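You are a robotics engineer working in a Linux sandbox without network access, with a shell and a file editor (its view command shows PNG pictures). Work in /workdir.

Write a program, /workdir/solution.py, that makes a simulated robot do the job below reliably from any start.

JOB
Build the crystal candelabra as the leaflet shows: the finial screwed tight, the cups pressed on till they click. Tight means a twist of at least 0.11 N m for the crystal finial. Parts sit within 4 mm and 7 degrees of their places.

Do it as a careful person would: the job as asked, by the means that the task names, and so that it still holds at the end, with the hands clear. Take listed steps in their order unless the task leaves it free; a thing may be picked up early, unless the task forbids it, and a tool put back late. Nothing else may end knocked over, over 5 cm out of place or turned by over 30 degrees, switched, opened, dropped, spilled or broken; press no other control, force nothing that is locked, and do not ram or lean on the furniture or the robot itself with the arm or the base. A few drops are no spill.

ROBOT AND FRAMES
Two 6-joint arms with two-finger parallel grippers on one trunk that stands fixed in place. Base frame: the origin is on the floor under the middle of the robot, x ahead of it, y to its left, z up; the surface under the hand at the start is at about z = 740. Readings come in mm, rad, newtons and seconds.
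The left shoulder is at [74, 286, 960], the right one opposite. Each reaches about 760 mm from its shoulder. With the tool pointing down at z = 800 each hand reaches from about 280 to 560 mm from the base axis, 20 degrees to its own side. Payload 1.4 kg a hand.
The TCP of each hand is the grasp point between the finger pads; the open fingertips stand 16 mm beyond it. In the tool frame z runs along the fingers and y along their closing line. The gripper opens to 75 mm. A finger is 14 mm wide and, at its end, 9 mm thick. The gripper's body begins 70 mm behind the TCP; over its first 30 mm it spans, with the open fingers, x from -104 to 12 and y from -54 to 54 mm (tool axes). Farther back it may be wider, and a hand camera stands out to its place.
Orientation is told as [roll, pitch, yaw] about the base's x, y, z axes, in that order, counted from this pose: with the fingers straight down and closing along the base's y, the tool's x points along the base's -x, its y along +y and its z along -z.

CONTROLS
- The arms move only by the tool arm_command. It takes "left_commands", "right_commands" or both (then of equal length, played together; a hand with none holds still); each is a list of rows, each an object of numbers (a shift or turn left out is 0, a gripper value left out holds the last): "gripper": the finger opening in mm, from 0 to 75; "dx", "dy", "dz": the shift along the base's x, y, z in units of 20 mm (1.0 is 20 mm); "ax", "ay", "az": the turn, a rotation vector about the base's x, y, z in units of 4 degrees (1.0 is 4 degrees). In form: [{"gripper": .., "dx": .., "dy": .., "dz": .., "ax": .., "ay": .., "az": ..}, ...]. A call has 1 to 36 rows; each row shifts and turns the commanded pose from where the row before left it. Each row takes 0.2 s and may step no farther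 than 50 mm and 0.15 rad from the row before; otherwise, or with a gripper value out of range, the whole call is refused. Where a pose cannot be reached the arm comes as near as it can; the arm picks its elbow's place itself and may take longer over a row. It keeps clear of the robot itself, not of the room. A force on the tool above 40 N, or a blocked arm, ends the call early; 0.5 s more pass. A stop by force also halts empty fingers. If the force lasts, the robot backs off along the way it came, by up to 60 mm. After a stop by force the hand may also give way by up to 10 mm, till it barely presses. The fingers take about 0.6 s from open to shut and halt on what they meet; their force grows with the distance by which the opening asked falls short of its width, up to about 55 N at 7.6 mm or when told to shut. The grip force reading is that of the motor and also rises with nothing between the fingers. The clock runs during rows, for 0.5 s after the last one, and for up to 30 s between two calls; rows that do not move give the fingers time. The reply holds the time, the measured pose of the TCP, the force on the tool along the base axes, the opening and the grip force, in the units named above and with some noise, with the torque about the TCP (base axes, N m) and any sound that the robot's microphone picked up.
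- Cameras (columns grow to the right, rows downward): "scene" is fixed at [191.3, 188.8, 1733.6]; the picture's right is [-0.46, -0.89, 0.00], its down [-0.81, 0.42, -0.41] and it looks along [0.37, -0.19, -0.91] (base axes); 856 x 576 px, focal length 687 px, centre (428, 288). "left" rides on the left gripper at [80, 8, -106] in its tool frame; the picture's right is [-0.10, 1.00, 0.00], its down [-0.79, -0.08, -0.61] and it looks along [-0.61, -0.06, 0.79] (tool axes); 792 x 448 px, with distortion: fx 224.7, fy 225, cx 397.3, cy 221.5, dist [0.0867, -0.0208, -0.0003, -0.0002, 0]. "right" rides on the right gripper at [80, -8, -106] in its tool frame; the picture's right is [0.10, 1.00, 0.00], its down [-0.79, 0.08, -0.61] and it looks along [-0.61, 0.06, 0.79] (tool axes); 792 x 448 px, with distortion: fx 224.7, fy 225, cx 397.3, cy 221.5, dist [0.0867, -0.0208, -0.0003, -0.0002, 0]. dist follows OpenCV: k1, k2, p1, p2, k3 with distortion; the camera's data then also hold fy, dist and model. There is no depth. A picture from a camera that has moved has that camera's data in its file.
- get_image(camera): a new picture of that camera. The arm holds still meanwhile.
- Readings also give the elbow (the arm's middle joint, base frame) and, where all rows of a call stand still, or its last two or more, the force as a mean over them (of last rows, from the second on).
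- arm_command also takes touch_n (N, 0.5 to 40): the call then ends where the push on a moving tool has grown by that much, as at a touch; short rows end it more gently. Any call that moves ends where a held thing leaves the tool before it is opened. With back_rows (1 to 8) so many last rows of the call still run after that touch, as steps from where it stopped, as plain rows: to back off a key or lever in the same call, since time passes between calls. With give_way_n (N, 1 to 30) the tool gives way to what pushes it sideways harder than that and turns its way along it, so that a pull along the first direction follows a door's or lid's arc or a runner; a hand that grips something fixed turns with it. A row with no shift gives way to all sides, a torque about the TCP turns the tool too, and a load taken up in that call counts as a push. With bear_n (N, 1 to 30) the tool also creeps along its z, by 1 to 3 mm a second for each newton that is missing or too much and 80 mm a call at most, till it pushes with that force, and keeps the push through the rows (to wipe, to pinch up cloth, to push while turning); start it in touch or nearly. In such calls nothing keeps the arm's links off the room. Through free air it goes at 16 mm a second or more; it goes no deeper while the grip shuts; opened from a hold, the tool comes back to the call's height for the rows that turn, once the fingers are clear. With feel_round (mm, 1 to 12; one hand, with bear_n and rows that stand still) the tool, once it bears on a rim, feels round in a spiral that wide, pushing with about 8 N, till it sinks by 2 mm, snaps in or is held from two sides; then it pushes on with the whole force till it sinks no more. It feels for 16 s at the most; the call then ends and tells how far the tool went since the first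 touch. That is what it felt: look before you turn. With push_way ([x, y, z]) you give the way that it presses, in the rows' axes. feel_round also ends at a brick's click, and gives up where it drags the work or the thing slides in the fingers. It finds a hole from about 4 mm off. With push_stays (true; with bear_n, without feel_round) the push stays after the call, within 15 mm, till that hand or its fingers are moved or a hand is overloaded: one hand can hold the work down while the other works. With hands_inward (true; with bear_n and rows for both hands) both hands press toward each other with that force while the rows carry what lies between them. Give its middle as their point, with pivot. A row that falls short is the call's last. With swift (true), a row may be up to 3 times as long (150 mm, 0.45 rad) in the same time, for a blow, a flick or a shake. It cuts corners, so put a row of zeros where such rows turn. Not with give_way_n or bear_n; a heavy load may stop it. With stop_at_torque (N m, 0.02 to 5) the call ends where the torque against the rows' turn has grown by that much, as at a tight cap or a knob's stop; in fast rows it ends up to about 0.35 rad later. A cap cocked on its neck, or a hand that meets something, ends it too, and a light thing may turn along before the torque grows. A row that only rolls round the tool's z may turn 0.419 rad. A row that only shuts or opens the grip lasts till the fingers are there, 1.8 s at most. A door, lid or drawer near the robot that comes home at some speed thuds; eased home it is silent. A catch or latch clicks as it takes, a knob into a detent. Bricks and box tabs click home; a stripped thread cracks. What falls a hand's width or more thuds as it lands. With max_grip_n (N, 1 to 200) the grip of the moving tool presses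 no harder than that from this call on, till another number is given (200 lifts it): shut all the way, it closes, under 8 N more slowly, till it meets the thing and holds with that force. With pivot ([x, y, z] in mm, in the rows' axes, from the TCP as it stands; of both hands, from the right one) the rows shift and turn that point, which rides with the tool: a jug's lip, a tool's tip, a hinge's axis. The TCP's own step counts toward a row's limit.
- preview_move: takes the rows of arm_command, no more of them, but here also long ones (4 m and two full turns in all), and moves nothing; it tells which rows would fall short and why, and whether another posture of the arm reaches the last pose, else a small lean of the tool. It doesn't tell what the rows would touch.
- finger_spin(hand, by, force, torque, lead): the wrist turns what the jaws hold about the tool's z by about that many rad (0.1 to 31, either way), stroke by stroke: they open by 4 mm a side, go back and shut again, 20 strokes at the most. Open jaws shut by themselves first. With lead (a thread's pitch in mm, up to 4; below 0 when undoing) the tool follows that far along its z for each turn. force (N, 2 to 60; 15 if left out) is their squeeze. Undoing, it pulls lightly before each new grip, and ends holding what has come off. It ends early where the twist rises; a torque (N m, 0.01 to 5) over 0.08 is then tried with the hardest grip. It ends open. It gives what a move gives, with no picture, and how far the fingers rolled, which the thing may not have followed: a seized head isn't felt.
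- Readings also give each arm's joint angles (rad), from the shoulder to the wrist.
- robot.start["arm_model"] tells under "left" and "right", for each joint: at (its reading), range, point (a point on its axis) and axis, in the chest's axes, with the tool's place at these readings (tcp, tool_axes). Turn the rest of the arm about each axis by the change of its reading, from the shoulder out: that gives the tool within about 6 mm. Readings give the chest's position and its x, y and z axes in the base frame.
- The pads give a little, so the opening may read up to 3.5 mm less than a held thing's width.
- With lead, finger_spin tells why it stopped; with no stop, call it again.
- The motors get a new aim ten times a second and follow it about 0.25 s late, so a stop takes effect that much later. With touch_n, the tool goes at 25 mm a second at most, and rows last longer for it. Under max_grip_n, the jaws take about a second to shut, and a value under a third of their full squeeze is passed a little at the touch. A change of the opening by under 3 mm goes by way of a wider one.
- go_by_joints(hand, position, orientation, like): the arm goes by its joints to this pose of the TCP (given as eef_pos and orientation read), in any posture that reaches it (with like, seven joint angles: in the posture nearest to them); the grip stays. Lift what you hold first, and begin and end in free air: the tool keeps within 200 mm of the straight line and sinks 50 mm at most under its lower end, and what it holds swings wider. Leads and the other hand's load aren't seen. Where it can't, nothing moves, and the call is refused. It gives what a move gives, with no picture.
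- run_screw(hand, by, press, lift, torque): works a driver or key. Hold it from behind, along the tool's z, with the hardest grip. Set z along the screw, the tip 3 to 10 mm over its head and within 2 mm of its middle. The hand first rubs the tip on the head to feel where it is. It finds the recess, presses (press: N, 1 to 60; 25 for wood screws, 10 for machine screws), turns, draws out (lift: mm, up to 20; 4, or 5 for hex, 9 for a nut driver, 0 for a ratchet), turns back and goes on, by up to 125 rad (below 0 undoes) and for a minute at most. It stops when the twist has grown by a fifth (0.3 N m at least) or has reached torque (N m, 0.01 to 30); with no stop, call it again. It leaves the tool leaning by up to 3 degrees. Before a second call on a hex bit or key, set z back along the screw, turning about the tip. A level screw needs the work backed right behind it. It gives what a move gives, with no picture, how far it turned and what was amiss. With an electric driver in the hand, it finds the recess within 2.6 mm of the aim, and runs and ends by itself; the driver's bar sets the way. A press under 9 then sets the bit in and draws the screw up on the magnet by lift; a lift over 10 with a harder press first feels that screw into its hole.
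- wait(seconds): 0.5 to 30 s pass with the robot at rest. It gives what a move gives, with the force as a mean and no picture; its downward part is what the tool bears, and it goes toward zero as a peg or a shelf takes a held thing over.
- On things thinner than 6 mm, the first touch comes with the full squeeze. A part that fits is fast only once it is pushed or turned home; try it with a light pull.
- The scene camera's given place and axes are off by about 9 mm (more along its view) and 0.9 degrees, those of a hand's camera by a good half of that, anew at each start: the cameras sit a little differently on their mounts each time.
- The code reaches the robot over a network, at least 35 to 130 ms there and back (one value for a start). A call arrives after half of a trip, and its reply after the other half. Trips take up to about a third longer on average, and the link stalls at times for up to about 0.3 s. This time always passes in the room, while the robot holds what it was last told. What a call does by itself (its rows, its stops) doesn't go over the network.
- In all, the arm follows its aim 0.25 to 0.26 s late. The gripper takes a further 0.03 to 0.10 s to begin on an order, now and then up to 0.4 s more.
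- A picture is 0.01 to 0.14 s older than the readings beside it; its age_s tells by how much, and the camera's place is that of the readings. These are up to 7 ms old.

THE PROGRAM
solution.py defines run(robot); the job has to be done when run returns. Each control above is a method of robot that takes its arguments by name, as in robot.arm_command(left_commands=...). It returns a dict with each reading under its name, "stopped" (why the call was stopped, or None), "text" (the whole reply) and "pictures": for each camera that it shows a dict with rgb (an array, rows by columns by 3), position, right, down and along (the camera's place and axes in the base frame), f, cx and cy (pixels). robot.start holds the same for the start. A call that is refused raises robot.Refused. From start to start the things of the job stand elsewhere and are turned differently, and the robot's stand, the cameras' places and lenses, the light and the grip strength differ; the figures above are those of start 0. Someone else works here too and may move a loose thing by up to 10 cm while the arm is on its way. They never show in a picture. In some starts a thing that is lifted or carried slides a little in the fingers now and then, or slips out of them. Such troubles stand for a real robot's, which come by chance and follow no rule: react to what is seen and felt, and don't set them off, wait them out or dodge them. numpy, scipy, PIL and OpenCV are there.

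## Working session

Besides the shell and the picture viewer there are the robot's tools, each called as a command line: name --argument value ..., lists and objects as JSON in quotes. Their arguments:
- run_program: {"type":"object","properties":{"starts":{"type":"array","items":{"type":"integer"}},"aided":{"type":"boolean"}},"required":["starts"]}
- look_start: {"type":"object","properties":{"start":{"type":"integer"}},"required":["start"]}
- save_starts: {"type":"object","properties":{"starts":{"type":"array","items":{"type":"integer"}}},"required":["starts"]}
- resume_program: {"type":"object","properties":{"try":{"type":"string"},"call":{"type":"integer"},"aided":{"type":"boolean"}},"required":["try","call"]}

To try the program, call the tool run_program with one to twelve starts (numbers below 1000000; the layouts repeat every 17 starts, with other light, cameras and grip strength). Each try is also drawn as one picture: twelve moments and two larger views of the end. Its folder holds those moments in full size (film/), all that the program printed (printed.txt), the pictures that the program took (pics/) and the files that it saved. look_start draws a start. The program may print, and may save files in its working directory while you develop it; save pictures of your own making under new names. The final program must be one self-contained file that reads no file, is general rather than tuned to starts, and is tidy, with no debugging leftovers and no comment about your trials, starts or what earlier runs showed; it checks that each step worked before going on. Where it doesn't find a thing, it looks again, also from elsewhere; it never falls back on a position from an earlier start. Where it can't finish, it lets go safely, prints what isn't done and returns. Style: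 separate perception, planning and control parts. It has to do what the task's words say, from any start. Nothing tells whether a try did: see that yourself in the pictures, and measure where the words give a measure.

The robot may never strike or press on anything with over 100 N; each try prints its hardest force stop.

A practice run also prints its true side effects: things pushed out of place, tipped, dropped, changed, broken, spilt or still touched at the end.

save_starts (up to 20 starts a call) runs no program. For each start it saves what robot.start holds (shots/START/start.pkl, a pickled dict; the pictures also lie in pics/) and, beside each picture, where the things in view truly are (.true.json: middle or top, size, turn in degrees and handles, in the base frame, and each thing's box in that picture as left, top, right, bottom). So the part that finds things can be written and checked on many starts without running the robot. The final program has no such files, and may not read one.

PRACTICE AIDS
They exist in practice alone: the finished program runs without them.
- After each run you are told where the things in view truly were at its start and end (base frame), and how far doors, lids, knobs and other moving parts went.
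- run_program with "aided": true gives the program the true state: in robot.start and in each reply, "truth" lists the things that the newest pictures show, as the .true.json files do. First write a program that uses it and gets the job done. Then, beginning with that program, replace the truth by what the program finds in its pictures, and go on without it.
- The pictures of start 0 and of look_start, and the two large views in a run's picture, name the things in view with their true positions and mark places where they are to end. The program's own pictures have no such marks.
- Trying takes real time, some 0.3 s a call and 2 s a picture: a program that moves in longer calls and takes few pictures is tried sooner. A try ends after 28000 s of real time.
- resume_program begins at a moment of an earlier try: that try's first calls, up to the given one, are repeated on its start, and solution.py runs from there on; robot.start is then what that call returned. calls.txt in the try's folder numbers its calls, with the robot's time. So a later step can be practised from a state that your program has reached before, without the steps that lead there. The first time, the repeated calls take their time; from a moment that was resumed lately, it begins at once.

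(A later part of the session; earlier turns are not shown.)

```bash
cd /workdir && cat src/30_fit.py src/35_find.py
```

```text
# ====================================================================== perception


# How much it counts against an edge that the same colour goes on beyond it.
SAME_COLOUR = {'dark': 0.97, 'pale': 0.3}


def step_up(value, low, high):
    return np.clip((value - low) / (high - low), 0, 1)


class View:
    """One picture, with the body that stands for its camera and those that cover part of it."""

    def __init__(self, picture, camera):
        self.camera, self.covers = camera, []
        self.rgb = picture['rgb'].astype(np.float32)
        self.size = np.array(self.rgb.shape[1::-1])
        self.focal = np.array([picture['f'], picture.get('fy', picture['f'])])
        self.middle = np.array([picture['cx'], picture['cy']]) - 0.5
        self.lens = np.array(picture.get('dist', np.zeros(5)), float)
        self.colours = self._classify()

    def _classify(self):
        """For each of the kit's colours, how well each pixel matches it, from 0 to 1."""
        smooth = cv2.GaussianBlur(self.rgb, (0, 0), 0.6) + 3
        red, green, blue = np.moveaxis(np.log(smooth), 2, 0)
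        warm, purple, light = red - blue, (red + blue) / 2 - green, smooth.max(axis=2)
        pale = (light < 245) & (np.abs(purple) < 0.12) & (warm < 0.4) & (warm > -0.15)
        pale &= light >= np.percentile(light[pale], 75) if pale.any() else False
        white = np.median(light[pale]) if pale.any() else 180.0
        if pale.any():
            warm = warm - np.clip(np.median(warm[pale]), 0.05, 0.3)
            purple = purple - np.clip(np.median(purple[pale]), -0.08, 0.03)
        glare = step_up(light, 235, 250)
        black = step_up(light / white, 0.2, 0.13)
        felt = step_up(purple, 0.1, 0.2) * step_up(warm, 0.3, 0.15) * step_up(warm, -0.6, -0.45)
        dim = step_up(light / white, 0.55, 0.4) * step_up(np.abs(warm), 0.4, 0.25) * (1 - felt)
        return {
            'felt': felt,
            'gold': np.maximum(step_up(warm, 0.45, 0.7) * step_up(purple, 0.08, 0.0), 0.4 * glare),
            'wood': step_up(warm, 0.25, 0.45) * step_up(purple, 0.12, 0.04),
            'pink': step_up(purple, 0.2, 0.32) * step_up(warm, 0.15, 0.3),
            'dark': np.maximum(dim, black),
            'pale': step_up(purple, 0.22, 0.12) * step_up(warm, 0.5, 0.3),
        }

    def project(self, points):
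        """Pixels of world points; far outside the picture for points beyond the lens's field."""
        local = unplace(self.camera.world, points)
        depth = np.maximum(local[..., 2], 1e-3)
        x, y = local[..., 0] / depth, local[..., 1] / depth
        square = x * x + y * y
        k1, k2, p1, p2 = self.lens[:4]
        gain = 1 + square * (k1 + k2 * square)
        pixels = np.stack([x * gain + 2 * p1 * x * y + p2 * (square + 2 * x * x),
                           y * gain + 2 * p2 * x * y + p1 * (square + 2 * y * y)], -1)
        return np.where(square[..., None] < 3.3, pixels * self.focal + self.middle, -1e4)

    def pixel_rates(self, points):
        """How the pixels change with the points: an array of 2 x 3 matrices."""
        base = self.project(points)
        return np.stack([self.project(points + 0.01 * axis) - base for axis in np.eye(3)], -1) * 100

    def rays(self, pixels):
        matrix = np.array([[self.focal[0], 0, self.middle[0]], [0, self.focal[1], self.middle[1]],
                           [0, 0, 1]])
        flat = cv2.undistortPointsIter(np.array(pixels, float).reshape(-1, 1, 2), matrix, self.lens,
                                       None, None, (cv2.TERM_CRITERIA_COUNT, 20, 0))[:, 0]
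        return np.c_[flat, np.ones(len(flat))] @ self.camera.world[:3, :3].T

    def on_level(self, pixels, height):
        rays = self.rays(pixels)
        eye = self.camera.position
        return eye + rays * ((height - eye[2]) / np.minimum(rays[:, 2], -1e-3))[:, None]

    def shows(self, pixels, border=3):
        return ((pixels > border) & (pixels < self.size - 1 - border)).all(axis=-1)

    def read(self, image, pixels):
        """The image's values at the pixels, an array of rows by columns by 2."""
        pixels = pixels.astype(np.float32)
        return cv2.remap(image, pixels[..., 0], pixels[..., 1], cv2.INTER_LINEAR,
                         borderMode=cv2.BORDER_REPLICATE)

    def hidden(self, points, bodies, owners=None):
        bodies = [None if body is self.camera else body for body in [*bodies, *self.covers]]
        return behind(self.camera.position, points, bodies, owners)


def behind(viewpoint, points, bodies, owners=None):
    """Which of the points lie behind one of the bodies. Owners tells whose point each is."""
    hidden = np.zeros(len(points), bool)
    distance = np.linalg.norm(points - viewpoint, axis=1)
    for index, body in enumerate(bodies):
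        if body is None:
            continue
        frame = body.world
        eye, local = unplace(frame, viewpoint), unplace(frame, points)
        rays = (local - eye) / distance[:, None]
        own = owners == index if owners is not None else np.zeros(len(points), bool)
        for solid in body.solids:
            if solid.hollow:
                continue
            offset = solid.centre - eye
            along = np.clip(rays @ offset, 0, distance)
            near = offset @ offset - 2 * along * (rays @ offset) + along ** 2
            near = (near < (solid.radius + 3) ** 2) & ~hidden
            for chosen, grow in ((near & own, -0.3), (near & ~own, 1.2)):
                if chosen.any():
                    ends = local[chosen] - rays[chosen] * (1.0 if grow < 0 else 6.0)
                    hidden[chosen] = solid.hides(eye, ends, grow)
    return hidden


class Outline:
    """The edges that a view should show of the bodies, as points with normals in the picture."""

    def __init__(self, view, bodies, others=(), spacing=3.5, clear=False):
        self.view, self.bodies = view, list(bodies)
        rows, self.solids = [np.zeros((0, 11))], []
        for index, body in enumerate(self.bodies):
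            frame = body.world
            eye = unplace(frame, view.camera.position)
            for solid in body.solids:
                if solid.slack is None:
                    continue
                away = max(np.linalg.norm(solid.centre - eye), 60)
                parts = solid.outline(eye, spacing * away / view.focal[0])
                labels = np.tile((index, len(self.solids)), (len(parts[0]), 1))
                self.solids.append(solid)
                rows.append(np.c_[place(frame, parts[0]), parts[1] @ frame[:3, :3].T,
                                  parts[2] @ frame[:3, :3].T, labels])
        rows = np.vstack(rows)
        rows = rows[view.shows(view.project(rows[:, :3]))]
        if not clear:
            rows = rows[~view.hidden(rows[:, :3], self.bodies + list(others), rows[:, 9])]
        self.points, self.owner, self.solid = rows[:, :3], *rows[:, 9:].T.astype(int)
        self.pixels, rates = view.project(self.points), view.pixel_rates(self.points)
        self.normal = unit(np.einsum('nij,nj->ni', rates, rows[:, 3:6])[:, ::-1] * (1, -1))
        self.rate = np.einsum('ni,nij->nj', self.normal, rates)
        side = np.einsum('nj,nj->n', self.rate, rows[:, 6:9])
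        self.normal[side < 0] *= -1
        self.rate[side < 0] *= -1
        self.rim = side != 0
        slack = np.array([self.solids[k].slack for k in self.solid])
        self.noise = np.hypot(0.4, slack * np.linalg.norm(self.rate, axis=1))
        self.colour = np.array([self.solids[k].colour or '' for k in self.solid])
        self.frames = [body.world for body in self.bodies]

    def evidence(self, reach):
        """Offsets along the normals, and how much each looks like the edge that is sought."""
        offsets = np.arange(-reach - 1, reach + 1.01, 0.5)
        if not len(self.points):
            return offsets[2:-2], *np.zeros((2, 0, len(offsets) - 4))
        line = self.pixels[:, None] + offsets[:, None] * self.normal[:, None]
        beside = 1.3 * self.normal[:, None, ::-1] * (1, -1)
        profile = sum(self.view.read(self.view.rgb, line + k * beside) for k in (-1, 0, 1)) / 3
        change = np.linalg.norm(profile[:, 3:] - profile[:, :-3], axis=2)
        contrast = (change[:, 1:] + change[:, :-1]) / 2
        level = 5 + 0.06 * profile[:, 2:-2].mean(axis=2)
        trust = contrast ** 2 / (contrast ** 2 + level ** 2)
        trust *= np.sqrt(contrast / (contrast.max(axis=1, keepdims=True) + 1e-6))
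        line = line[:, 2:-2]
        for colour, match in self.view.colours.items():
            chosen = (self.colour == colour) & self.rim
            if chosen.any():
                depth = 1.8 * self.normal[chosen, None]
                inside = self.view.read(match, line[chosen] - depth)
                outside = self.view.read(match, line[chosen] + depth)
                trust[chosen] *= (0.1 + 0.9 * inside) * (1 - SAME_COLOUR.get(colour, 0.6) * outside * inside)
        return offsets[2:-2], contrast, trust * self.view.shows(line, 1)

    def search(self, reach, keep=4):
        """Finds the best few edges across each point."""
        offsets, contrast, trust = self.evidence(reach)
        before, here, after = contrast[:, :-2], contrast[:, 1:-1], contrast[:, 2:]
        trust = trust[:, 1:-1] * ((here > before) & (here >= after))
        peak = offsets[1:-1] + 0.25 * (before - after) / np.minimum(before - 2 * here + after, -1e-6)
        best = np.argsort(-trust, axis=1)[:, :keep]
        self.found = np.clip(np.take_along_axis(peak, best, 1), -reach, reach)
        self.trust = np.take_along_axis(trust, best, 1)

    def misfit(self, blur):
        """With the bodies where they are now: the points, their pixel errors and their weights."""
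        points = self.points.copy()
        for index, body in enumerate(self.bodies):
            chosen = self.owner == index
            points[chosen] = place(body.world @ inverse(self.frames[index]), points[chosen])
        moved = np.einsum('ni,ni->n', self.view.project(points) - self.pixels, self.normal)
        errors = self.found - moved[:, None]
        odds = self.trust * np.exp(-0.5 * errors ** 2 / (blur ** 2 + self.noise[:, None] ** 2))
        total = odds.sum(axis=1) + 1e-12
        return points, (odds * errors).sum(axis=1) / total, total / (total + 0.15)

    def jacobian(self, points, body):
        """How the points' pixels move across the edges with a step of the body."""
        sign = np.array([body in other.lineage() for other in self.bodies], float)[self.owner]
        sign -= body in self.view.camera.lineage()
        return sign[:, None] * np.c_[self.rate, np.cross(points - body.position, self.rate)]

    def settle(self):
        """Notes how well the picture bears out each point, with the bodies where they are now."""
        self.weights = self.misfit(0.6)[2]

    def quality(self):
        return self.weights.sum() / (len(self.weights) + 1)

    def support(self, body):
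        """The share of the body's expected edges that the picture bears out, and their number."""
        weights = self.weights[self.owner == self.bodies.index(body)]
        return (weights.mean() if len(weights) else 0.0), len(weights)


def freedom(shift, lean_deg=0.0, yaw_deg=0.0, lift=None):
    """How far a body may be from where it is thought to be, as one standard deviation."""
    lift = shift if lift is None else lift
    return np.maximum([shift, shift, lift, lean_deg * DEG, lean_deg * DEG, yaw_deg * DEG], 1e-5)


def fit(views, bodies, loose, reaches=(7, 3), others=(), clear=False):
    """Moves the loose bodies until the outlines match the views. Returns the outlines.

    The others only hide things. With clear, nothing does.
    """
    start = {body: body.local for body in loose}
    prior = np.concatenate(list(loose.values())) ** -2.0
    for reach in reaches:
        outlines = [Outline(view, bodies, others, clear=clear) for view in views]
        for outline in outlines:
            outline.search(reach)
        for blur in np.geomspace(reach / 2, max(reach / 8, 0.5), 6):
            drift = [difference(body.world, (body.parent.world if body.parent else np.eye(4))
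                                @ start[body]) for body in loose]
            matrix, vector = np.diag(prior), -prior * np.concatenate(drift)
            for outline in outlines:
                points, errors, weights = outline.misfit(blur)
                jacobian = np.hstack([outline.jacobian(points, body) for body in loose])
                weighted = jacobian.T * weights / (3 * outline.noise ** 2 + blur ** 2)
                matrix += weighted @ jacobian
                vector += weighted @ errors
            steps = np.linalg.solve(matrix, vector).reshape(-1, 6)
            for body, step in sorted(zip(loose, steps), key=lambda pair: -len(pair[0].lineage())):
                body.world = stepped(body.world, step)
    for body, deviation in zip(loose, np.sqrt(np.diag(np.linalg.inv(matrix))).reshape(-1, 6)):
        body.doubt = deviation
    for outline in outlines:
        outline.settle()
    return outlines




def verdict(outlines, body):
    """1 if the views show the body, -1 if they show that it is not there, 0 if they can't tell."""
    shares, counts = np.array([outline.support(body) for outline in outlines]).T
    if counts.sum() < 16:
        return 0
    usual = np.array([outline.quality() for outline in outlines])
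    ratio = shares @ counts / (usual @ counts)
    return 1 if ratio > 0.72 else -1 if ratio < 0.58 else 0


def choose_guess(views, body, guesses, slack, others):
    """Fits the body from each guess at its pose, and leaves it where it fits best.

    The first guess is the expected one. It stands unless another is clearly better.
    """
    results = []
    for guess in guesses:
        body.local = guess
        support = mean_support(fit(views, [body], {body: slack}, (9, 4), others), body)
        results.append((support + 0.04 * (not results), body.local))
        if results[0][0] > 0.72:
            break
    body.local = max(results, key=lambda result: result[0])[1]
def mean_support(outlines, body):
    """How well all the views together bear the body out, from 0 to 1."""
    shares, counts = np.array([outline.support(body) for outline in outlines]).T
    return shares @ counts / (counts.sum() + 8)


def calibrate_mount(gripper, views):
    """Finds where the camera truly sits on the hand, from the outlines of the open fingers."""
    camera, marks = gripper.camera, gripper.fingers + [gripper.rail]
    stated, results = camera.local, []
    for x, z in ((0, 0), (-7, 0), (7, 0), (0, -9), (0, 9), (-7, 9), (7, 9), (-7, -9), (7, -9)):
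        camera.local = shifted(stated, (x, 0, z))
        outlines = fit(views, marks, {camera: freedom(6, 0.4, 0.4)}, (40, 20, 10, 4), clear=True)
        results.append((min(mean_support(outlines, mark) for mark in marks), camera.local))
    camera.local = pose(max(results, key=lambda result: result[0])[1][:3, 3], stated[:3, :3])
    outlines = fit(views, marks, {camera: freedom(6, 0.4, 0.4)}, (5, 3), clear=True)
    return min(mean_support(outlines, finger) for finger in gripper.fingers)


def rough_mat(views, height):
    """The pose at which a mat of its size covers the most felt in the views, or None."""
    points = []
    for view in views:
        mask = cv2.morphologyEx(np.uint8(view.colours['felt'] > 0.6), cv2.MORPH_OPEN, np.ones((5, 5)))
        rows, columns = np.nonzero(mask[::3, ::3])
        if len(rows):
            points.append(view.on_level(3 * np.c_[columns, rows], height)[:, :2])
    if sum(map(len, points)) < 300:
        return None
    points, cell, best = np.vstack(points), 8.0, (0, None)
    middle, bins = np.median(points, axis=0), np.arange(-75.5, 76) * cell
    for yaw in np.arange(-90, 90, 3) * DEG:
        axes = turn(UP * yaw)[:2, :2]
        felt = np.float32(np.histogram2d(*((points - middle) @ axes).T, bins)[0] > 0)
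        cover = cv2.GaussianBlur(cv2.blur(felt, tuple(int(n) for n in MAT_SIZE[::-1] / cell)), (0, 0), 2)
        if cover.max() > best[0]:
            centre = (np.array(np.unravel_index(cover.argmax(), cover.shape)) - 75) * cell
            best = (cover.max(), upright(*middle + axes @ centre, height, yaw))
    return best[1]


def sweep(view, body, places, blind, tolerance):
    """For the body shifted to each place: how many of its rim's points the view bears out,
    and how many it should show."""
    found, expected = np.zeros((2, len(places)))
    home = body.world
    tiles = np.unique(np.round(places[:, :2] / 80), axis=0, return_inverse=True)[1].ravel()
    for tile in np.unique(tiles):
        chosen = np.nonzero(tiles == tile)[0]
        body.world = pose(places[chosen].mean(axis=0), home[:3, :3])
        outline = Outline(view, [body], spacing=4, clear=len(body.solids) < 3)
        rim = np.nonzero(outline.rim & (outline.colour != ''))[0]
        rim = rim[::len(rim) // 70 + 1]
        if not len(rim):
            continue
        pixels = view.project(outline.points[rim] + (places[chosen] - body.position)[:, None])
        across = outline.normal[rim] * (1 + tolerance * np.linalg.norm(outline.rate[rim], axis=1))[:, None]
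        inner, outer = view.read(view.rgb, pixels - across), view.read(view.rgb, pixels + across)
        contrast = ((inner - outer) ** 2).sum(axis=2)
        trust = contrast / (contrast + (8 + 0.1 * inner.mean(axis=2)) ** 2)
        for colour in set(outline.colour[rim]):
            mine = outline.colour[rim] == colour
            inside = view.read(view.colours[colour], (pixels - across)[:, mine])
            outside = view.read(view.colours[colour], (pixels + across)[:, mine])
            trust[:, mine] *= inside * (1 - 0.7 * outside)
        seen = view.shows(pixels) * (1 - view.read(blind, pixels))
        found[chosen], expected[chosen] = (trust * seen).sum(axis=1), seen.sum(axis=1)
    body.world = home
    return found, expected


def blind_spots(view, bodies):
    """An image that is 1 where one of the bodies stands before the mat."""
    step = 4
    pixels = np.stack(np.meshgrid(*(np.arange(0, n, step) + 1.5 for n in view.size)), -1)
    ends = view.camera.position + 2000 * unit(view.rays(pixels))
    hidden = view.hidden(ends, bodies).reshape(pixels.shape[:2])
    return cv2.resize(np.float32(hidden), tuple(view.size))


def coverage(views, blinds, solids, rotation, places, count):
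    """For the solids at each place, the share of some points in them that show their colour."""
    marks = [(point, solid.colour) for solid in solids if solid.colour
             for point in solid.centre + 0.6 * (solid.skin() - solid.centre)]
    marks = [marks[int(i)] for i in np.linspace(0, len(marks) - 1, count + 2)[1:-1]]
    if count == 1:
        marks = [(solids[0].centre, solids[0].colour)]
    found, expected = np.zeros((2, len(places)))
    for view, blind in zip(views, blinds):
        for point, colour in marks:
            pixels = view.project(places + rotation @ point)
            u, v = np.clip(pixels.round(), 0, view.size - 1).astype(int).T
            seen = view.shows(pixels) * (1 - blind[v, u])
            found += seen * view.colours[colour][v, u]
            expected += seen
    return found / (expected + 0.25 * count)


def candidates(views, blinds, kind, floor, others, area):
    """Bodies of the kind, standing upright, that the views bear out, each with its score.

    They are sought within the area, a half length and width about the floor's origin.
    """
    step = float(np.clip(kind.radius / 15, 3, 7))
    x, y = np.meshgrid(*(np.arange(-half, half, step) for half in area))
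    places = place(floor, np.c_[x.ravel(), y.ravel(), np.full(x.size, kind.shelf)])
    yaws = np.arange(0, kind.yaw_period, step / kind.radius) if kind.yaw_period else [0]
    rotations = [floor[:3, :3] @ turn(UP * yaw) for yaw in yaws]
    if kind.yaw_period:
        places = places[np.argsort(-coverage(views, blinds, kind.solids, np.eye(3), places, 1))[:700]]
    covered = np.array([coverage(views, blinds, kind.solids, rotation, places,
                                 24 if kind.yaw_period else 8) for rotation in rotations])
    least = np.sort(covered, axis=None)[-40] if kind.yaw_period else 0.22 if kind.sunk else 0.3
    guesses = []
    for rotation, likely in zip(rotations, covered >= least):
        if likely.any():
            body = kind.body(pose(rotation=rotation))
            found, expected = np.sum([sweep(view, body, places[likely], blind, 0.55 * step)
                                      for view, blind in zip(views, blinds)], axis=0)
            scores = found / (expected + 12)
            guesses += [(scores[i], pose(places[likely][i], rotation)) for i in np.argsort(-scores)[:900]]
    results, tried = [], []
    for score, frame in sorted(guesses, key=lambda guess: -guess[0]):
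        if len(results) >= 3 * kind.count + 4 or score < 0.12:
            break
        if all(np.linalg.norm(frame[:3, 3] - point) > np.clip(kind.radius, 14, 40) for point in tried):
            body = kind.body(frame)
            loose = {body: freedom(step, 0, 5 if kind.yaw_period else 0, lift=0)}
            outlines = fit(views, [body], loose, (6, 3), others)
            results.append(((score + mean_support(outlines, body)) / 2, body))
            tried += [frame[:3, 3], body.position]
    return results



def slips_of(part):
    """Poses in the hand that a part may have after sliding down or swinging between the pads."""
    hand = part.parent.world
    return [inverse(hand) @ shifted(turned(part.world, hand[:3, 1] * swung * DEG, hand[:3, 3]), -UP * slid)
            for slid, swung in ((4, 0), (8, 0), (12, 0), (17, 0), (23, 0), (0, 8), (0, -8), (0, 18), (0, -18),
                                (8, 8), (8, -8))]
```

```bash
cd /workdir && cat src/38_scene.py src/40_arm_model.py src/60_control.py
```

```text
def crowded(body, things):
    """Whether one of the things takes up the room of this one."""
    for thing in things:
        if thing.kind is RACK and body.kind.sunk:
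            continue
        points = unplace(body.world, place(thing.world, thing.kind.skin))
        within = np.hypot(*points[:, :2].T) < min(body.kind.radius, 60) - 4
        if (within & (np.abs(points[:, 2] - body.kind.height / 2) < body.kind.height / 2 + 2)).any():
            return True
    return False


class Trouble(Exception):
    """A step did not work. The message says what was seen or felt."""


class Scene:
    """What is known of the mat and the things on it, kept up to date from the hand cameras."""

    SEEN, SURELY_SEEN = 0.3, 0.45

    def __init__(self, link, arms):
        self.link, self.arms = link, arms
        self.mat = None
        self.things = []

    @property
    def level(self):
        return self.mat.position[2]

    def of_kind(self, kind):
        return [thing for thing in self.things if thing.kind is kind]

    def hands(self):
        return [piece for arm in self.arms for piece in arm.gripper.pieces]

    def views(self, arms):
        return [View(self.link.picture(arm.side), arm.gripper.camera) for arm in arms]

    def find_mat(self, views):
        """Fixes the common frame by the mat, as both hands see it."""
        rough = rough_mat(views, TABLE_HEIGHT)
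        if rough is None:
            return False
        guesses = [arm.gripper.world for arm in self.arms]
        results = []
        for nudge in ((0, 0), (25, 0), (-25, 0), (0, 30), (0, -30)):
            mat = Body('mat', MAT, rough @ pose((*nudge, 0)))
            for arm, guess in zip(self.arms, guesses):
                arm.gripper.world = guess
            loose = {mat: freedom(60, 0, 8, lift=12),
                     **{arm.gripper: freedom(6, 3, 3) for arm in self.arms}}
            outlines = fit(views, [mat], loose, (50, 30, 16, 8, 3), self.hands())
            results.append((min(outline.support(mat)[0] for outline in outlines), mat,
                            [(arm.gripper.world, arm.gripper.doubt) for arm in self.arms]))
            if results[-1][0] > 0.55:
                break
        support, mat, hands = max(results, key=lambda result: result[0])
        for arm, guess, (frame, doubt) in zip(self.arms, guesses, hands):
            arm.gripper.world, arm.gripper.doubt = (frame if support > self.SEEN else guess), doubt
            if support > self.SEEN:
                arm.learn()
        self.mat = mat if support > self.SEEN else None
        return self.mat is not None

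    def look(self, arms, loose=None, reaches=(10, 5, 3), guesses=None):
        """Takes a picture with each arm, and fits the hands and the loose things to them.

        Guesses lists, for some of the loose things, other poses on their bearers to start from.
        """
        loose, guesses, views = loose or {}, guesses or {}, self.views(arms)
        hands = {arm.gripper: arm.doubt() for arm in arms}
        grippers = [arm.gripper for arm in self.arms]
        unsure = [thing for thing in self.things if any(
            body in grippers or body in guesses or loose.get(body, [0])[0] > 2 for body in thing.lineage())]
        steady = [self.mat] + [thing for thing in self.things if thing not in unsure]
        wide = max(doubt[:3].max() + 200 * doubt[3:].max() for doubt in hands.values())
        fit(views, steady, hands, (30, 16, 8) if wide > 9 else (14, 7), self.hands() + unsure)
        for _ in range(2):
            for body, frames in guesses.items():
                others = self.hands() + [thing for thing in self.things if thing is not body]
                choose_guess(views, body, [body.local] + frames, loose[body], others)
            outlines = fit(views, [self.mat] + self.things, {**hands, **loose}, reaches, self.hands())
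            gone = [thing for thing in self.things if thing.parent is None and verdict(outlines, thing) < 0]
            if not [thing for thing in gone if self.follow(views, thing)]:
                break
        for arm, outline in zip(arms, outlines):
            if outline.quality() > self.SEEN:
                arm.learn()
            arm.refresh()
        return outlines

    def follow(self, views, thing):
        """Looks round its old place for a thing that seems to have been moved. Tells if it was found."""
        others = [other for other in self.things if thing not in other.lineage()]
        blinds = [blind_spots(view, others + self.hands()) for view in views]
        floor = pose((*thing.position[:2], self.level), self.mat.world[:3, :3])
        found = candidates(views, blinds, thing.kind, floor, others + self.hands(), (125, 125))
        for score, body in sorted(found, key=lambda result: -result[0]):
            if score > self.SURELY_SEEN and not crowded(body, others):
                thing.world = body.world
                return True
        return False

    def snapshot(self, arm):
        """A view from where the arm is now, that stays valid when the arm has moved on."""
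        view = self.look([arm])[0].view
        view.camera = Body('camera', world=view.camera.world)
        view.covers = [Body(piece.name, piece.solids, piece.world) for piece in self.hands()
                       if piece is not arm.gripper.camera]
        return view

    def missing(self):
        """How many things of each kind have not been found."""
        lacking = {kind: kind.count - len(self.of_kind(kind)) for kind in (FOOT, RACK) + LEAFLET_ORDER}
        return {kind: count for kind, count in lacking.items() if count}

    def take_stock(self, views):
        """Adds the missing things that the views show standing on the mat or in the rack."""
        for group in ((FOOT,), (RACK,), (CROWN,), (DROP, CANDLE), BEADS + (FINIAL, CUP)):
            kinds = [kind for kind in group if kind in self.missing()]
            if not kinds:
                continue
            covers = [thing for thing in self.things if not (kinds[0].sunk and thing.kind is RACK)]
            blinds = [blind_spots(view, covers) for view in views]
            found = []
            for kind in kinds:
                for rack in self.of_kind(RACK) if kind.sunk else [None]:
                    floor = rack.world @ pose((40, 0, 0)) if rack else self.mat.world
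                    found += [(*result, rack) for result in candidates(
                        views, blinds, kind, floor, self.things, (55, 105) if rack else MAT_SIZE / 2 + 40)]
            for score, body, rack in sorted(found, key=lambda result: -result[0]):
                if score > self.SEEN and body.kind in self.missing() and not crowded(body, self.things):
                    self.things.append(body)
                    if rack:
                        body.rest_on(rack)

    def forget(self, body):
        self.things = [thing for thing in self.things if body not in thing.lineage()]
class Chain:
    """An arm's joints, as the robot describes them."""

    def __init__(self, start, side):
        model = start['arm_model'][side]
        self.used = np.nonzero(np.any(model['axis'], axis=1))[0]
        chest = pose(start['chest position'], np.array(start['chest axes']).T)
        self.rest = np.array(model['at'])[self.used]
        self.low, self.high = np.array(model['range'])[self.used].T
        self.points = place(chest, model['point'])[self.used]
        self.axes = unit(np.array(model['axis'])[self.used] @ chest[:3, :3].T)
        self.tool = chest @ pose(model['tcp'], turn(rotvec_of(np.array(model['tool_axes']).T)))

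    def forward(self, angles):
        """The tool's pose, its Jacobian, and a point on each joint's axis."""
        rotation, shift = np.eye(3), np.zeros(3)
        points, axes = np.zeros((2, len(angles), 3))
        for i, change in enumerate(angles - self.rest):
            points[i], axes[i] = rotation @ self.points[i] + shift, rotation @ self.axes[i]
            rotation = rotation @ turn(self.axes[i] * change)
            shift = points[i] - rotation @ self.points[i]
        tool = pose(shift, rotation) @ self.tool
        return tool, np.c_[np.cross(axes, tool[:3, 3] - points), axes].T, points

    def solve(self, goal, angles):
        """The joint angles nearest to the given ones that reach the goal, or None."""
        scale = np.repeat([1, 200], 3)
        for _ in range(25):
            tool, jacobian, _ = self.forward(angles)
            error, jacobian = difference(goal, tool) * scale, jacobian * scale[:, None]
            if np.abs(error).max() < 0.3:
                return angles
            step = np.linalg.solve(jacobian.T @ jacobian + 20 * np.eye(6), jacobian.T @ error)
            moved = np.clip(angles + step / max(1, 2 * np.abs(step).max()), self.low, self.high)
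            if np.abs(moved - angles).max() < 1e-4:
                break
            angles = moved
        return None

    def margin(self, angles):
        """How far the nearest joint is from its stop, or the elbow from being stretched out."""
        return min((angles - self.low).min(), (self.high - angles).min(), angles[2] - 0.35)


class Deviation:
    """How the hand's true pose differs from the motors' reading, learnt from the pictures.

    A Kalman filter holds the big joints' backlash, the joints' offsets, their sag, the offsets of
    hand and base, and a remainder that counts only near the pose of the last picture. Flanks
    tells for each big joint, from -1 to 1, on which side of its backlash it stands.
    """

    BACKLASH = np.array([1.0, 0.6, 0.5]) / 1000
    LASTING = np.r_[0.6 * BACKLASH, np.full(6, 2 * DEG), 0.005, 0.005, 0.02, np.full(3, 4),
                    np.full(3, DEG), np.full(3, 8)]
    PASSING = freedom(0.9, 0.2, 0.2)
    LINK_WEIGHTS = np.array([0, 12.7, 9.8, 3.9, 3.9, 6.9])

    def __init__(self, chain):
        self.chain, self.seen_at, self.flanks = chain, np.eye(4), np.zeros(3)
        self.state = np.r_[self.BACKLASH, np.zeros(len(self.LASTING) + 3)]
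        self.covariance = np.diag(np.r_[self.LASTING, self.PASSING] ** 2)

    def _model(self, angles):
        tool, jacobian, points = self.chain.forward(angles)
        centres = (points + np.vstack([points[1:], tool[:3, 3]])) / 2
        torques = [self.LINK_WEIGHTS[i:] @ np.cross(centres[i:] - points[i], -UP)
                   @ jacobian[3:, i] / 1000 for i in (1, 2, 3)]
        rates = np.hstack([-jacobian[:, :3] * self.flanks, jacobian, jacobian[:, 1:4] * torques,
                           np.kron(np.eye(2), tool[:3, :3]), np.eye(6, 3), np.eye(6)])
        away = np.linalg.norm(difference(tool, self.seen_at) * np.repeat([1, 200], 3))
        keep = np.r_[np.ones(len(self.LASTING)), np.full(6, np.exp(-away / 120))]
        covariance = self.covariance * np.outer(keep, keep)
        covariance[-6:, -6:] += np.diag((1.02 - keep[-1] ** 2) * self.PASSING ** 2)
        return tool, rates, self.state * keep, covariance

    def at(self, angles):
        """The step from the read pose to the true one, and its standard deviation."""
        _, rates, state, covariance = self._model(angles)
        return rates @ state, np.sqrt(np.diag(rates @ covariance @ rates.T))

    def learn(self, angles, step, doubt):
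        self.seen_at, rates, state, covariance = self._model(angles)
        noise = np.diag(doubt ** 2 + freedom(0.1, 0.02, 0.02) ** 2)
        gain = covariance @ rates.T @ np.linalg.inv(rates @ covariance @ rates.T + noise)
        self.state = state + gain @ (step - rates @ state)
        self.covariance = covariance - gain @ rates @ covariance


# ========================================================================== control


class Resistance(Trouble):
    """A turn has ended at the torque that was asked for."""


class Link:
    """The robot, its latest readings, and what its microphone has heard."""

    def __init__(self, robot):
        self.robot, self.readings, self.heard = robot, robot.start, []

    def _take(self, reply):
        self.readings = reply
        self.heard += [line for line in reply['text'].split('\n') if line.startswith('heard')]

    def command(self, **arguments):
        """Returns why the move ended early or fell short, if it did."""
        try:
            self._take(self.robot.arm_command(**arguments))
        except self.robot.Refused as refusal:
            raise Trouble(f'the robot refused a move: {refusal}')
        short = [line for line in self.readings['text'].split('\n') if 'out of reach' in line]
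        return self.readings['stopped'] or ' '.join(short)

    def wait(self, seconds):
        self._take(self.robot.wait(seconds=seconds))

    def hears(self, sound):
        return any(sound in line for line in self.heard)

    def picture(self, camera):
        return self.robot.get_image(camera=camera)['pictures'][camera]


class Arm:
    """One arm. It takes true poses in the scene's frame and allows for its own errors."""

    MAX_ROWS = 36
    STIFFNESS = np.array([80.0, 80, 80, 10, 10, 10])
    FRICTION_LAG = np.array([3.5, 8.5, 7, 10, 3, 3]) / 1000

    def __init__(self, link, side):
        self.link, self.side = link, side
        self.chain = Chain(link.readings, side)
        self.shoulder = self.chain.points[0]
        self.deviation = Deviation(self.chain)
        self.aim, self.lead = self.reading, np.zeros(6)
        picture = link.readings['pictures'][side]
        axes = turn(rotvec_of(np.array([picture[key] for key in ('right', 'down', 'along')]).T))
        self.gripper = Gripper(side, self.reading, pose(picture['position'], axes))

    def read(self, name):
        return np.array(self.link.readings[f'{self.side}_{name}'], float)

    @property
    def reading(self):
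        return pose(self.read('eef_pos'),
                    Rotation.from_euler('xyz', self.read('orientation')).as_matrix() @ FINGERS_DOWN)

    @property
    def angles(self):
        return self.read('joint angles')[self.chain.used]

    @property
    def width(self):
        return float(self.read('width'))

    def refresh(self):
        self.gripper.world = stepped(self.reading, self.deviation.at(self.angles)[0])
        self.gripper.open_to(self.width)

    def doubt(self):
        return 1.5 * self.deviation.at(self.angles)[1] + freedom(0.7, 0.15, 0.15)

    def learn(self):
        """Takes the gripper's present pose as what a picture has shown."""
        self.deviation.learn(self.angles, difference(self.gripper.world, self.reading),
                             self.gripper.doubt)

    def _solve(self, hand):
        """The reading and the joint angles at which the hand truly has that pose."""
        angles = self.angles
        for _ in range(2):
            reading = stepped(hand, -self.deviation.at(angles)[0])
            solved = self.chain.solve(reading, angles)
            if solved is None:
                return reading, None
            angles = solved
        return stepped(hand, -self.deviation.at(angles)[0]), angles

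    def margin(self, hand):
        angles = self.chain.solve(stepped(hand, -difference(self.gripper.world, self.reading)), self.angles)
        return -1.0 if angles is None else self.chain.margin(angles)

    def skin(self, hand, opening=None):
        """Points on the hand and the forearm, with the hand in that pose."""
        points = place(hand, self.gripper.skin(self.width if opening is None else opening))
        angles = self._solve(hand)[1]
        if angles is None:
            return points
        elbow, wrist = self.chain.forward(angles)[2][2:4]
        return np.vstack([points, tube(elbow, wrist, 50).skin()])

    def _joint_step(self, angles, change):
        return difference(self.chain.forward(angles + change)[0], self.chain.forward(angles)[0])

    def _windup(self, angles, push):
        """How far the joints' aims must lead for the hand to push straight down with that force."""
        return -push / 1000 * self.chain.forward(angles)[1][2] / self.STIFFNESS

    def spring(self, push):
        return self._joint_step(self.angles, self._windup(self.angles, push))

    def _track_play(self, last_steps, motion):
        """Keeps up with how far each joint's aim leads it, and with the flanks of the backlash."""
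        jacobian, deviation = self.chain.forward(self.angles)[1], self.deviation
        for change in np.linalg.solve(jacobian, last_steps.T).T:
            self.lead = np.clip(self.lead + change, -self.FRICTION_LAG, self.FRICTION_LAG)
        if np.linalg.norm(motion[:3]) < 12 and np.linalg.norm(motion[3:]) < 2 * DEG:
            change = np.linalg.solve(jacobian[:3, :3], motion[:3])
            deviation.flanks = np.clip(deviation.flanks + change / deviation.BACKLASH, -1, 1)
        else:
            deviation.flanks = (self.lead / self.FRICTION_LAG)[:3]

    def play(self, aims, grip=None, **options):
        """Sends one row for each aim."""
        while aims:
            batch, aims = aims[:self.MAX_ROWS], aims[self.MAX_ROWS:]
            steps = [difference(b, a) / np.repeat([20, 4 * DEG], 3)
                     for a, b in zip([self.aim] + batch, batch)]
            rows = [dict(zip(('dx', 'dy', 'dz', 'ax', 'ay', 'az'), map(float, step))) for step in steps]
            if grip is not None:
                rows[0]['gripper'] = float(np.clip(grip, 0, FULL_OPENING))
            before = self.reading
            stopped = self.link.command(**{f'{self.side}_commands': rows}, **options)
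            self._track_play(np.array(steps[-4:]) * np.repeat([20, 4 * DEG], 3), difference(self.reading, before))
            self.aim = self.reading if stopped else batch[-1]
            self.refresh()
            if stopped:
                raise (Resistance if 'torque grew' in stopped else Trouble)(
                    f'the {self.side} hand stopped: {stopped}')

    def move(self, poses, pace=30.0, grip=None, push=0.0, corners=False, **options):
        """Goes through the poses by at most pace a row, aiming ahead by what friction holds back."""
        aims, before = [self.aim], self.angles
        for hand in poses:
            reading, angles = self._solve(hand)
            if angles is not None:
                lag = np.clip(angles - before, -self.FRICTION_LAG, self.FRICTION_LAG)
                reading = stepped(reading, self._joint_step(angles, lag + self._windup(angles, push)))
                before = angles
            aims += aims[-1:] * (corners and len(aims) > 1) + between(aims[-1], reading, pace)
        if len(aims) > 3:
            aims.insert(-1, stepped(aims[-2], 0.7 * difference(aims[-1], aims[-2])))
            aims.insert(1, stepped(aims[0], 0.3 * difference(aims[1], aims[0])))
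        self.play(aims[1:], grip, **options)

    def nudge(self, step, pace=8.0):
        """Moves the aim by that shift, and that turn if one is given."""
        self.play(between(self.aim, stepped(self.aim, np.r_[step, np.zeros(6 - len(step))]), pace))

    def _stiff_rates(self, body):
        """How a body that rides on the hand shifts with each of the arm's three stiff joints."""
        jacobian = self.chain.forward(self.angles)[1]
        return (jacobian[:3] + np.cross(jacobian[3:].T, body.position - self.gripper.position).T)[:, :3]

    def inch(self, body, shift, pace=8.0, boldness=0.6):
        """Shifts such a body a little, taking up that share of the joints' play on the way."""
        rates = self._stiff_rates(body)
        change = np.linalg.solve(rates, shift)
        worthwhile = np.abs(change) * np.linalg.norm(rates, axis=0) > 0.3
        change += boldness * worthwhile * (np.sign(change) * self.FRICTION_LAG[:3] - self.lead[:3])
        goal = stepped(self.aim, self._joint_step(self.angles, np.r_[change, 0, 0, 0]))
        self.play(between(self.aim, goal, pace) + [goal])

    def steer(self, body, goal, sideways, upwards=1.5):
        """Lets such a body glide down until it is that near the goal, working against friction.

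        A joint that has overshot takes up less of its play the next time.
        """
        origin = self.aim[:3, 3] + goal - body.position
        boldness, ways = np.full(3, 0.6), np.zeros(3)
        for _ in range(16):
            error = goal - body.position
            if np.linalg.norm(error[:2]) < sideways and abs(error[2]) < upwards:
                return
            if np.linalg.norm(self.aim[:3, 3] + error - origin) > 22:
                break
            shift = np.r_[error[:2], max(error[2], -3) if abs(error[2]) > upwards else min(error[2], 0)]
            way = np.sign(np.linalg.solve(self._stiff_rates(body), shift))
            boldness[way * ways < 0] *= 0.6
            self.inch(body, shift, boldness=boldness)
            ways = way
        if np.linalg.norm((goal - body.position) / (sideways, sideways, upwards)) > 2.5:
            raise Trouble(f'the {self.side} hand does not get to its place')

    def set_grip(self, width, **options):
        self.play([self.aim], width, **options)
```

```bash
cd /workdir && cat src/50_plan.py
```

```text
# ========================================================================= planning

LOOK_HEIGHT, HOVER = 55.0, 20.0


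def tool_axes(yaw, tilt):
    """The fingers pointing down, tilted forward and then turned about the vertical."""
    return turn(UP * yaw) @ turn((0, -tilt, 0)) @ FINGERS_DOWN


def grip_on(kind, yaw, tilt):
    """The pose of the hand that holds a part, in the part's frame."""
    axes = tool_axes(yaw, tilt)
    return pose(UP * kind.grip_height - axes[:, 2] * kind.grip_depth, axes)


def raised(frame, height):
    return shifted(frame, UP * height)


def drawn_back(frame, distance):
    return frame @ pose((0, 0, -distance))


def between(start, end, spacing):
    """Poses from start to end at about that spacing, a degree counting as 5 mm."""
    step = difference(end, start)
    count = int(np.ceil(max(np.linalg.norm(step[:3]), 290 * np.linalg.norm(step[3:]), 1) / spacing))
    return [stepped(start, step * k / count) for k in range(1, count + 1)]


def carrying(hand, part, goal):
    """The hand's pose that brings the part which it holds to the goal, with the least turn."""
    held = hand @ part.local
    hand = turned(hand, swing(held[:3, 2], goal[:3, 2]), held[:3, 3])
    if part.kind.yaw_period:
        twist = wrapped(yaw_of(goal) - yaw_of(hand @ part.local), part.kind.yaw_period)
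        hand = turned(hand, UP * twist, held[:3, 3])
    return shifted(hand, goal[:3, 3] - held[:3, 3])


class Space:
    """The room that one hand has among the things, the other arm and further points.

    Whatever lies close to the rest, the spot on which a part is taken or set, is left out.
    """

    LEAST_STRAIN, ARM_GAP = 0.68, 12.0

    def __init__(self, scene, arm, opening=None, leave=(), other_arm=True, points=(), rest=None):
        gripper = arm.gripper
        self.scene, self.arm = scene, arm
        self.shells = gripper.shells(arm.width if opening is None else opening)
        clouds = [np.reshape(points, (-1, 3))]
        for thing in scene.things:
            if thing.parent is gripper and thing not in leave:
                self.shells += [(thing.local, hull) for hull in thing.kind.envelope]
            elif thing not in leave:
                clouds.append(place(thing.world, thing.kind.skin))
        self.points = np.vstack(clouds)
        if rest is not None:
            offsets = self.points - rest
            self.points = self.points[(np.hypot(*offsets[:, :2].T) > 32) | (np.abs(offsets[:, 2] + 7) > 9)]
        self.pads = np.zeros(len(self.points))
        for other in scene.arms:
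            if other_arm and other is not arm:
                skin = other.skin(other.gripper.world)
                self.points = np.vstack([self.points, skin])
                self.pads = np.r_[self.pads, np.full(len(skin), self.ARM_GAP)]
        self.corners = np.vstack([place(frame, hull.corners) for frame, hull in self.shells])

    def clearance(self, hand, enough=30.0):
        """The distance from the hand in that pose to the nearest thing, or to the leaflet."""
        points = unplace(hand, self.points)
        beyond = unplace(self.scene.mat.world, place(hand, self.corners))[:, 0].max()
        nearest = min(enough, MAT_SIZE[0] / 2 + 70 - beyond)
        for frame, hull in self.shells:
            offsets = points - place(frame, hull.centre)
            near = np.einsum('ij,ij->i', offsets, offsets) < (hull.radius + nearest + self.ARM_GAP) ** 2
            if near.any():
                nearest = min(nearest, (hull.distance(unplace(frame, points[near])) - self.pads[near]).min())
        return nearest

    def height(self, hand):
        return place(hand, self.corners)[:, 2].min() - self.scene.level

    def strain(self, poses):
        """A cost for working in these poses: high near the joints' stops or near other things."""
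        gap, margin = 25.0, 0.5
        for hand in poses[::-1]:
            gap = self.clearance(hand, gap)
            if gap < 1.5 or self.height(hand) < -1:
                return np.inf
        for hand in (poses[0], poses[-2], poses[-1]):
            margin = min(margin, self.arm.margin(hand))
            if margin < 0.02:
                return np.inf
        return 0.1 / margin + 12 / gap

    def route(self, goal):
        """The shortest clear way to the goal through a few raised or drawn-in poses.

        The room that it leaves may be as small as that at either end, but grows away from them.
        """
        ends = (self.arm.gripper.world, goal)
        if self.clearance(goal) < 0:
            raise Trouble(f'the place for the {self.arm.side} hand is not free')
        tops = max(end[2, 3] for end in ends) + np.array([0, 35, 70, 120])
        sides = []
        for end in ends:
            inward = unit((self.arm.shoulder - end[:3, 3]) * (1, 1, 0))
            sides.append([end] + [shifted(end, UP * max(top - end[2, 3], 0) + inward * back)
                                  for top in (0, *tops) for back in (0, 70, 140) if top > end[2, 3] or back])
        ways = sorted(([ends[0], a, b, goal] for a in sides[0] for b in sides[1]), key=lambda way: sum(
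            np.linalg.norm(a[:3, 3] - b[:3, 3]) + 10 * (a is not b) for a, b in zip(way, way[1:])))
        room_at_ends = np.array([(self.clearance(end), self.height(end)) for end in ends]) - 2
        places, shortfalls = np.array([end[:3, 3] for end in ends]), {}

        def shortfall(a, b):
            """By how much the leg from a to b lacks room at the worst; infinite if much."""
            if (id(a), id(b)) not in shortfalls:
                worst = 0.0
                for hand in [] if a is b else between(a, b, 14):
                    away = np.linalg.norm(places - hand[:3, 3], axis=1)
                    needed = np.minimum((room_at_ends + 0.2 * away[:, None]).min(axis=0), 24)
                    worst = max(worst, needed[0] - self.clearance(hand, 24), needed[1] - self.height(hand))
                    if worst > 10:
                        break
                reached = worst < 10 and all(self.arm.margin(hand) > 0 for hand in between(a, b, 90))
                shortfalls[id(a), id(b)] = worst if reached else np.inf
            return shortfalls[id(a), id(b)]

        for allowed in (0.5, 5, 10):
            for start, a, b, _ in ways:
                if all(shortfall(*leg) < allowed for leg in ((start, a), (b, goal), (a, b))):
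                    return [hand for hand in (a, b) if hand is not start and hand is not goal] + [goal]
        raise Trouble(f'the {self.arm.side} hand has no clear way')


class Seat:
    """A place for one part of a kind on the thing that bears it.

    The part's base enters depth above its place. Tilts lists the hand's tilts, the best first.
    """

    def __init__(self, kind, bearer, local, depth, tilts):
        self.kind, self.bearer, self.local, self.depth = kind, bearer, local, depth
        self.tilts = np.array(tilts) * DEG
        self.part = None

    def frame(self, height=0.0):
        return self.bearer.world @ self.local @ pose(UP * height)

    def point(self, height=0.0):
        return self.frame(height)[:3, 3]

    def height_of(self, part):
        return unplace(self.frame(), part.position)[2]

    def release(self, tilt):
        """How far above its place the part is let go, for the rod must not meet the hand."""
        if self.kind not in BEADS:
            return 2.0 if self.kind is DROP else 0.0
        room = 56 / np.cos(tilt) + self.kind.grip_height + self.kind.grip_depth * np.cos(tilt)
        return max(0.0, self.depth - room)


def lay_out(foot, crown):
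    """All the seats that the leaflet shows."""
    seats, height = [], COLLAR_HEIGHT
    for kind in BEADS + (CROWN, FINIAL):
        tilts = {CROWN: (35, 40, 30), FINIAL: (40, 35, 45)}.get(kind, (45, 40, 35, 30))
        seats.append(Seat(kind, foot, upright(0, 0, height, 2 * DEG), ROD_HEIGHT - height, tilts))
        height += kind.height
    for quarter in range(4):
        pan = heading(quarter * np.pi / 2) * PAN_RADIUS + UP * PAN_HEIGHT
        ring = heading((quarter + 0.5) * np.pi / 2) * RING_RADIUS + UP * RING_HEIGHT
        seats += [Seat(DROP, crown, pose(ring - UP * DROP.sunk), DROP.sunk, (35, 40, 30, 45, 25)),
                  Seat(CUP, crown, pose(pan), PIN_HEIGHT - PAN_HEIGHT, (30, 35, 25, 40, 45)),
                  Seat(CANDLE, crown, pose(pan + UP * (CUP.height - SOCKET_DEPTH)), SOCKET_DEPTH,
                       (50, 55, 45, 60, 40))]
    return seats


def next_seat(seats):
    """The empty seat to fill next: in the leaflet's order, and from the far side to the near."""
    empty = [seat for seat in seats if seat.part is None]
    return min(empty, default=None, key=lambda seat: (LEAFLET_ORDER.index(seat.kind),
                                                      -np.linalg.norm(seat.point()[:2])))


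class Stance:
    """Which arm moves a part, how its hand is tilted against the part, and its yaw at either end."""

    def __init__(self, arm, tilt, pick_yaw, seat_yaw):
        self.arm, self.tilt, self.pick_yaw, self.seat_yaw = arm, tilt, pick_yaw, seat_yaw


def pick_poses(part, yaw, tilt):
    grip = part.world @ grip_on(part.kind, yaw, tilt)
    return [raised(grip, max(LOOK_HEIGHT, part.kind.sunk + 15)), raised(grip, 25), grip]


def seat_poses(seat, yaw, tilt):
    grip = grip_on(seat.kind, yaw, tilt)
    low, high = seat.frame(seat.release(tilt)) @ grip, seat.frame(seat.depth + HOVER) @ grip
    return [high, *between(high, low, 30), drawn_back(low, 45)]


def bearing(arm, point):
    return np.arctan2(*(point - arm.shoulder)[1::-1])


def easy_yaws(arm, frame):
    """Yaws in the frame at which the arm may hold its hand, each with its cost."""
    ahead = bearing(arm, frame[:3, 3]) - yaw_of(frame)
    return [(0.5 * off ** 2, ahead + off) for off in sorted(np.arange(-72, 73, 12) * DEG, key=abs)]


def least_strained(space, yaws, poses_at):
    """Of the yaws, cheapest first, the one with the least cost and strain, after that sum."""
    best = (np.inf, None)
    for cost, yaw in yaws:
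        if cost + Space.LEAST_STRAIN < best[0]:
            best = min(best, (cost + space.strain(poses_at(yaw)), yaw), key=lambda pair: pair[0])
    return best


def choose_stance(scene, part, seat):
    """The easiest way for either arm to take the part to its seat."""
    kind, best = part.kind, (np.inf, None)
    for arm in sorted(scene.arms, key=lambda arm: np.linalg.norm(part.position - arm.shoulder)):
        crossing = max(0, -part.position[1] * np.sign(arm.shoulder[1])) / 50
        ledge = UP * kind.sunk * (kind is DROP)
        at_part = Space(scene, arm, kind.width + 20, [part], False, rest=part.position + ledge)
        at_seat = Space(scene, arm, kind.width + 12, [part], False, rest=seat.point() + ledge)
        for rank, tilt in enumerate(seat.tilts):
            cost = crossing + 0.15 * rank
            pairs = [(easy_yaws(arm, part.world), easy_yaws(arm, seat.frame()))]
            if kind.yaw_period:
                middle = pairs[0][1][0][1]
                pairs = [([(pick_cost, yaw)], [(0.5 * off ** 2, middle + off)])
                         for pick_cost, yaw in pairs[0][0]
                         for off in [wrapped(yaw - middle, kind.yaw_period)]]
            for picks, seatings in pairs:
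                if cost + picks[0][0] + seatings[0][0] + 2 * Space.LEAST_STRAIN >= best[0]:
                    continue
                seating, seat_yaw = least_strained(at_seat, seatings, lambda yaw: seat_poses(seat, yaw, tilt))
                if np.isfinite(seating):
                    picking, yaw = least_strained(at_part, picks, lambda yaw: pick_poses(part, yaw, tilt))
                    if cost + seating + picking < best[0]:
                        best = (cost + seating + picking, Stance(arm, tilt, yaw, seat_yaw))
    if best[1] is None:
        raise Trouble(f'no hand can take the {part.name} to its place')
    return best[1]


def choose_watch_pose(scene, arm, worker, poses, opening, points):
    """A pose from which the arm's camera sees the points across the working hand's line of sight.

    The working hand goes through the poses, and works in the first.
    """
    target = points.mean(axis=0)
    swept = np.vstack([worker.skin(hand, opening) for hand in poses])
    space = Space(scene, arm, FULL_OPENING, other_arm=False, points=np.vstack([swept, points]))
    covers = [Body('', [hull], poses[0] @ frame) for frame, hull in worker.gripper.shells(opening)]
    covers += [thing for thing in scene.things if worker.gripper not in thing.lineage()]
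    other_sight = unit((target - place(poses[0], worker.gripper.camera.local[:3, 3])) * (1, 1, 0))
    options = [arm.gripper.world]
    for yaw in bearing(arm, target) + np.array([-60, -40, -20, 0, 20, 40, 60]) * DEG:
        for tilt, back, up in ((25, 70, 50), (25, 105, 70), (35, 80, 30), (35, 115, 50),
                               (35, 150, 70), (35, 190, 80)):
            options.append(pose(target - heading(yaw) * back + UP * up, tool_axes(yaw, tilt * DEG)))
    costs = []
    for hand in options:
        eye = hand @ arm.gripper.camera.local
        sight = target - eye[:3, 3]
        costs.append(np.linalg.norm(sight) / 120 + 2.5 * (unit(sight * (1, 1, 0)) @ other_sight) ** 2
                     + 6 * (1 - unit(sight) @ eye[:3, 2]) - 0.4 * (hand is options[0]))
    best = (np.inf, None)
    for i in np.argsort(costs):
        hand = options[i]
        if costs[i] < best[0] and space.clearance(hand) > 25 and arm.margin(hand) > 0.03:
            own = [Body('', [hull], hand @ frame) for frame, hull in arm.gripper.shells(FULL_OPENING)[1:]]
            hidden = behind(place(hand, arm.gripper.camera.local[:3, 3]), points, covers + own)
            best = min(best, (costs[i] + 3 * hidden.mean(), hand), key=lambda option: option[0])
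    if best[1] is None:
        raise Trouble(f'the {arm.side} hand finds no place to watch from')
    return best[1]


def park_pose(arm):
    """A pose high on the arm's own side, clear of all the work."""
    side = np.sign(arm.shoulder[1])
    return pose((340, 270 * side, TABLE_HEIGHT + 260), tool_axes(-20 * DEG * side, 25 * DEG))


def lookouts(scene, arm, tour):
    """Free poses from which the hand's camera looks over its side of the mat, a set for each tour."""
    sign, space = np.sign(arm.shoulder[1]), Space(scene, arm, 20, other_arm=False)
    spots = (((-110, 230, 215, 0), (-130, 110, 215, -10)),
             ((-40, 300, 190, -35), (-150, 40, 190, -25), (0, 170, 230, -45)),
             ((-170, 300, 200, 15), (-60, 200, 170, 30), (-170, 150, 160, -40)))[tour % 3]
    poses = []
    for ahead, across, height, yaw in spots:
        hands = [scene.mat.world @ pose((ahead - back, sign * across, height), tool_axes(sign * yaw * DEG, 18 * DEG))
                 for back in (0, 40, 80)]
        poses += [hand for hand in hands if space.clearance(hand) > 25 and arm.margin(hand) > 0.03][:1]
    return poses


def stroke_range(space, seat, tilt):
    """The widest run of yaws through which the hand can turn a part on its seat."""
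    yaws = bearing(space.arm, seat.point()) - yaw_of(seat.frame()) + np.arange(-60, 61, 10) * DEG
    hands = [seat.frame(4) @ grip_on(seat.kind, yaw, tilt) for yaw in yaws]
    free = [space.arm.margin(hand) > 0.08 and space.clearance(hand) > 8 for hand in hands]
    runs = [(j - i, yaws[i], yaws[j]) for i in range(len(yaws)) for j in range(i + 2, len(yaws))
            if all(free[i:j + 1])]
    if not runs:
        raise Trouble(f'there is no room to turn the {seat.kind.name}')
    return max(runs)[1:]
```

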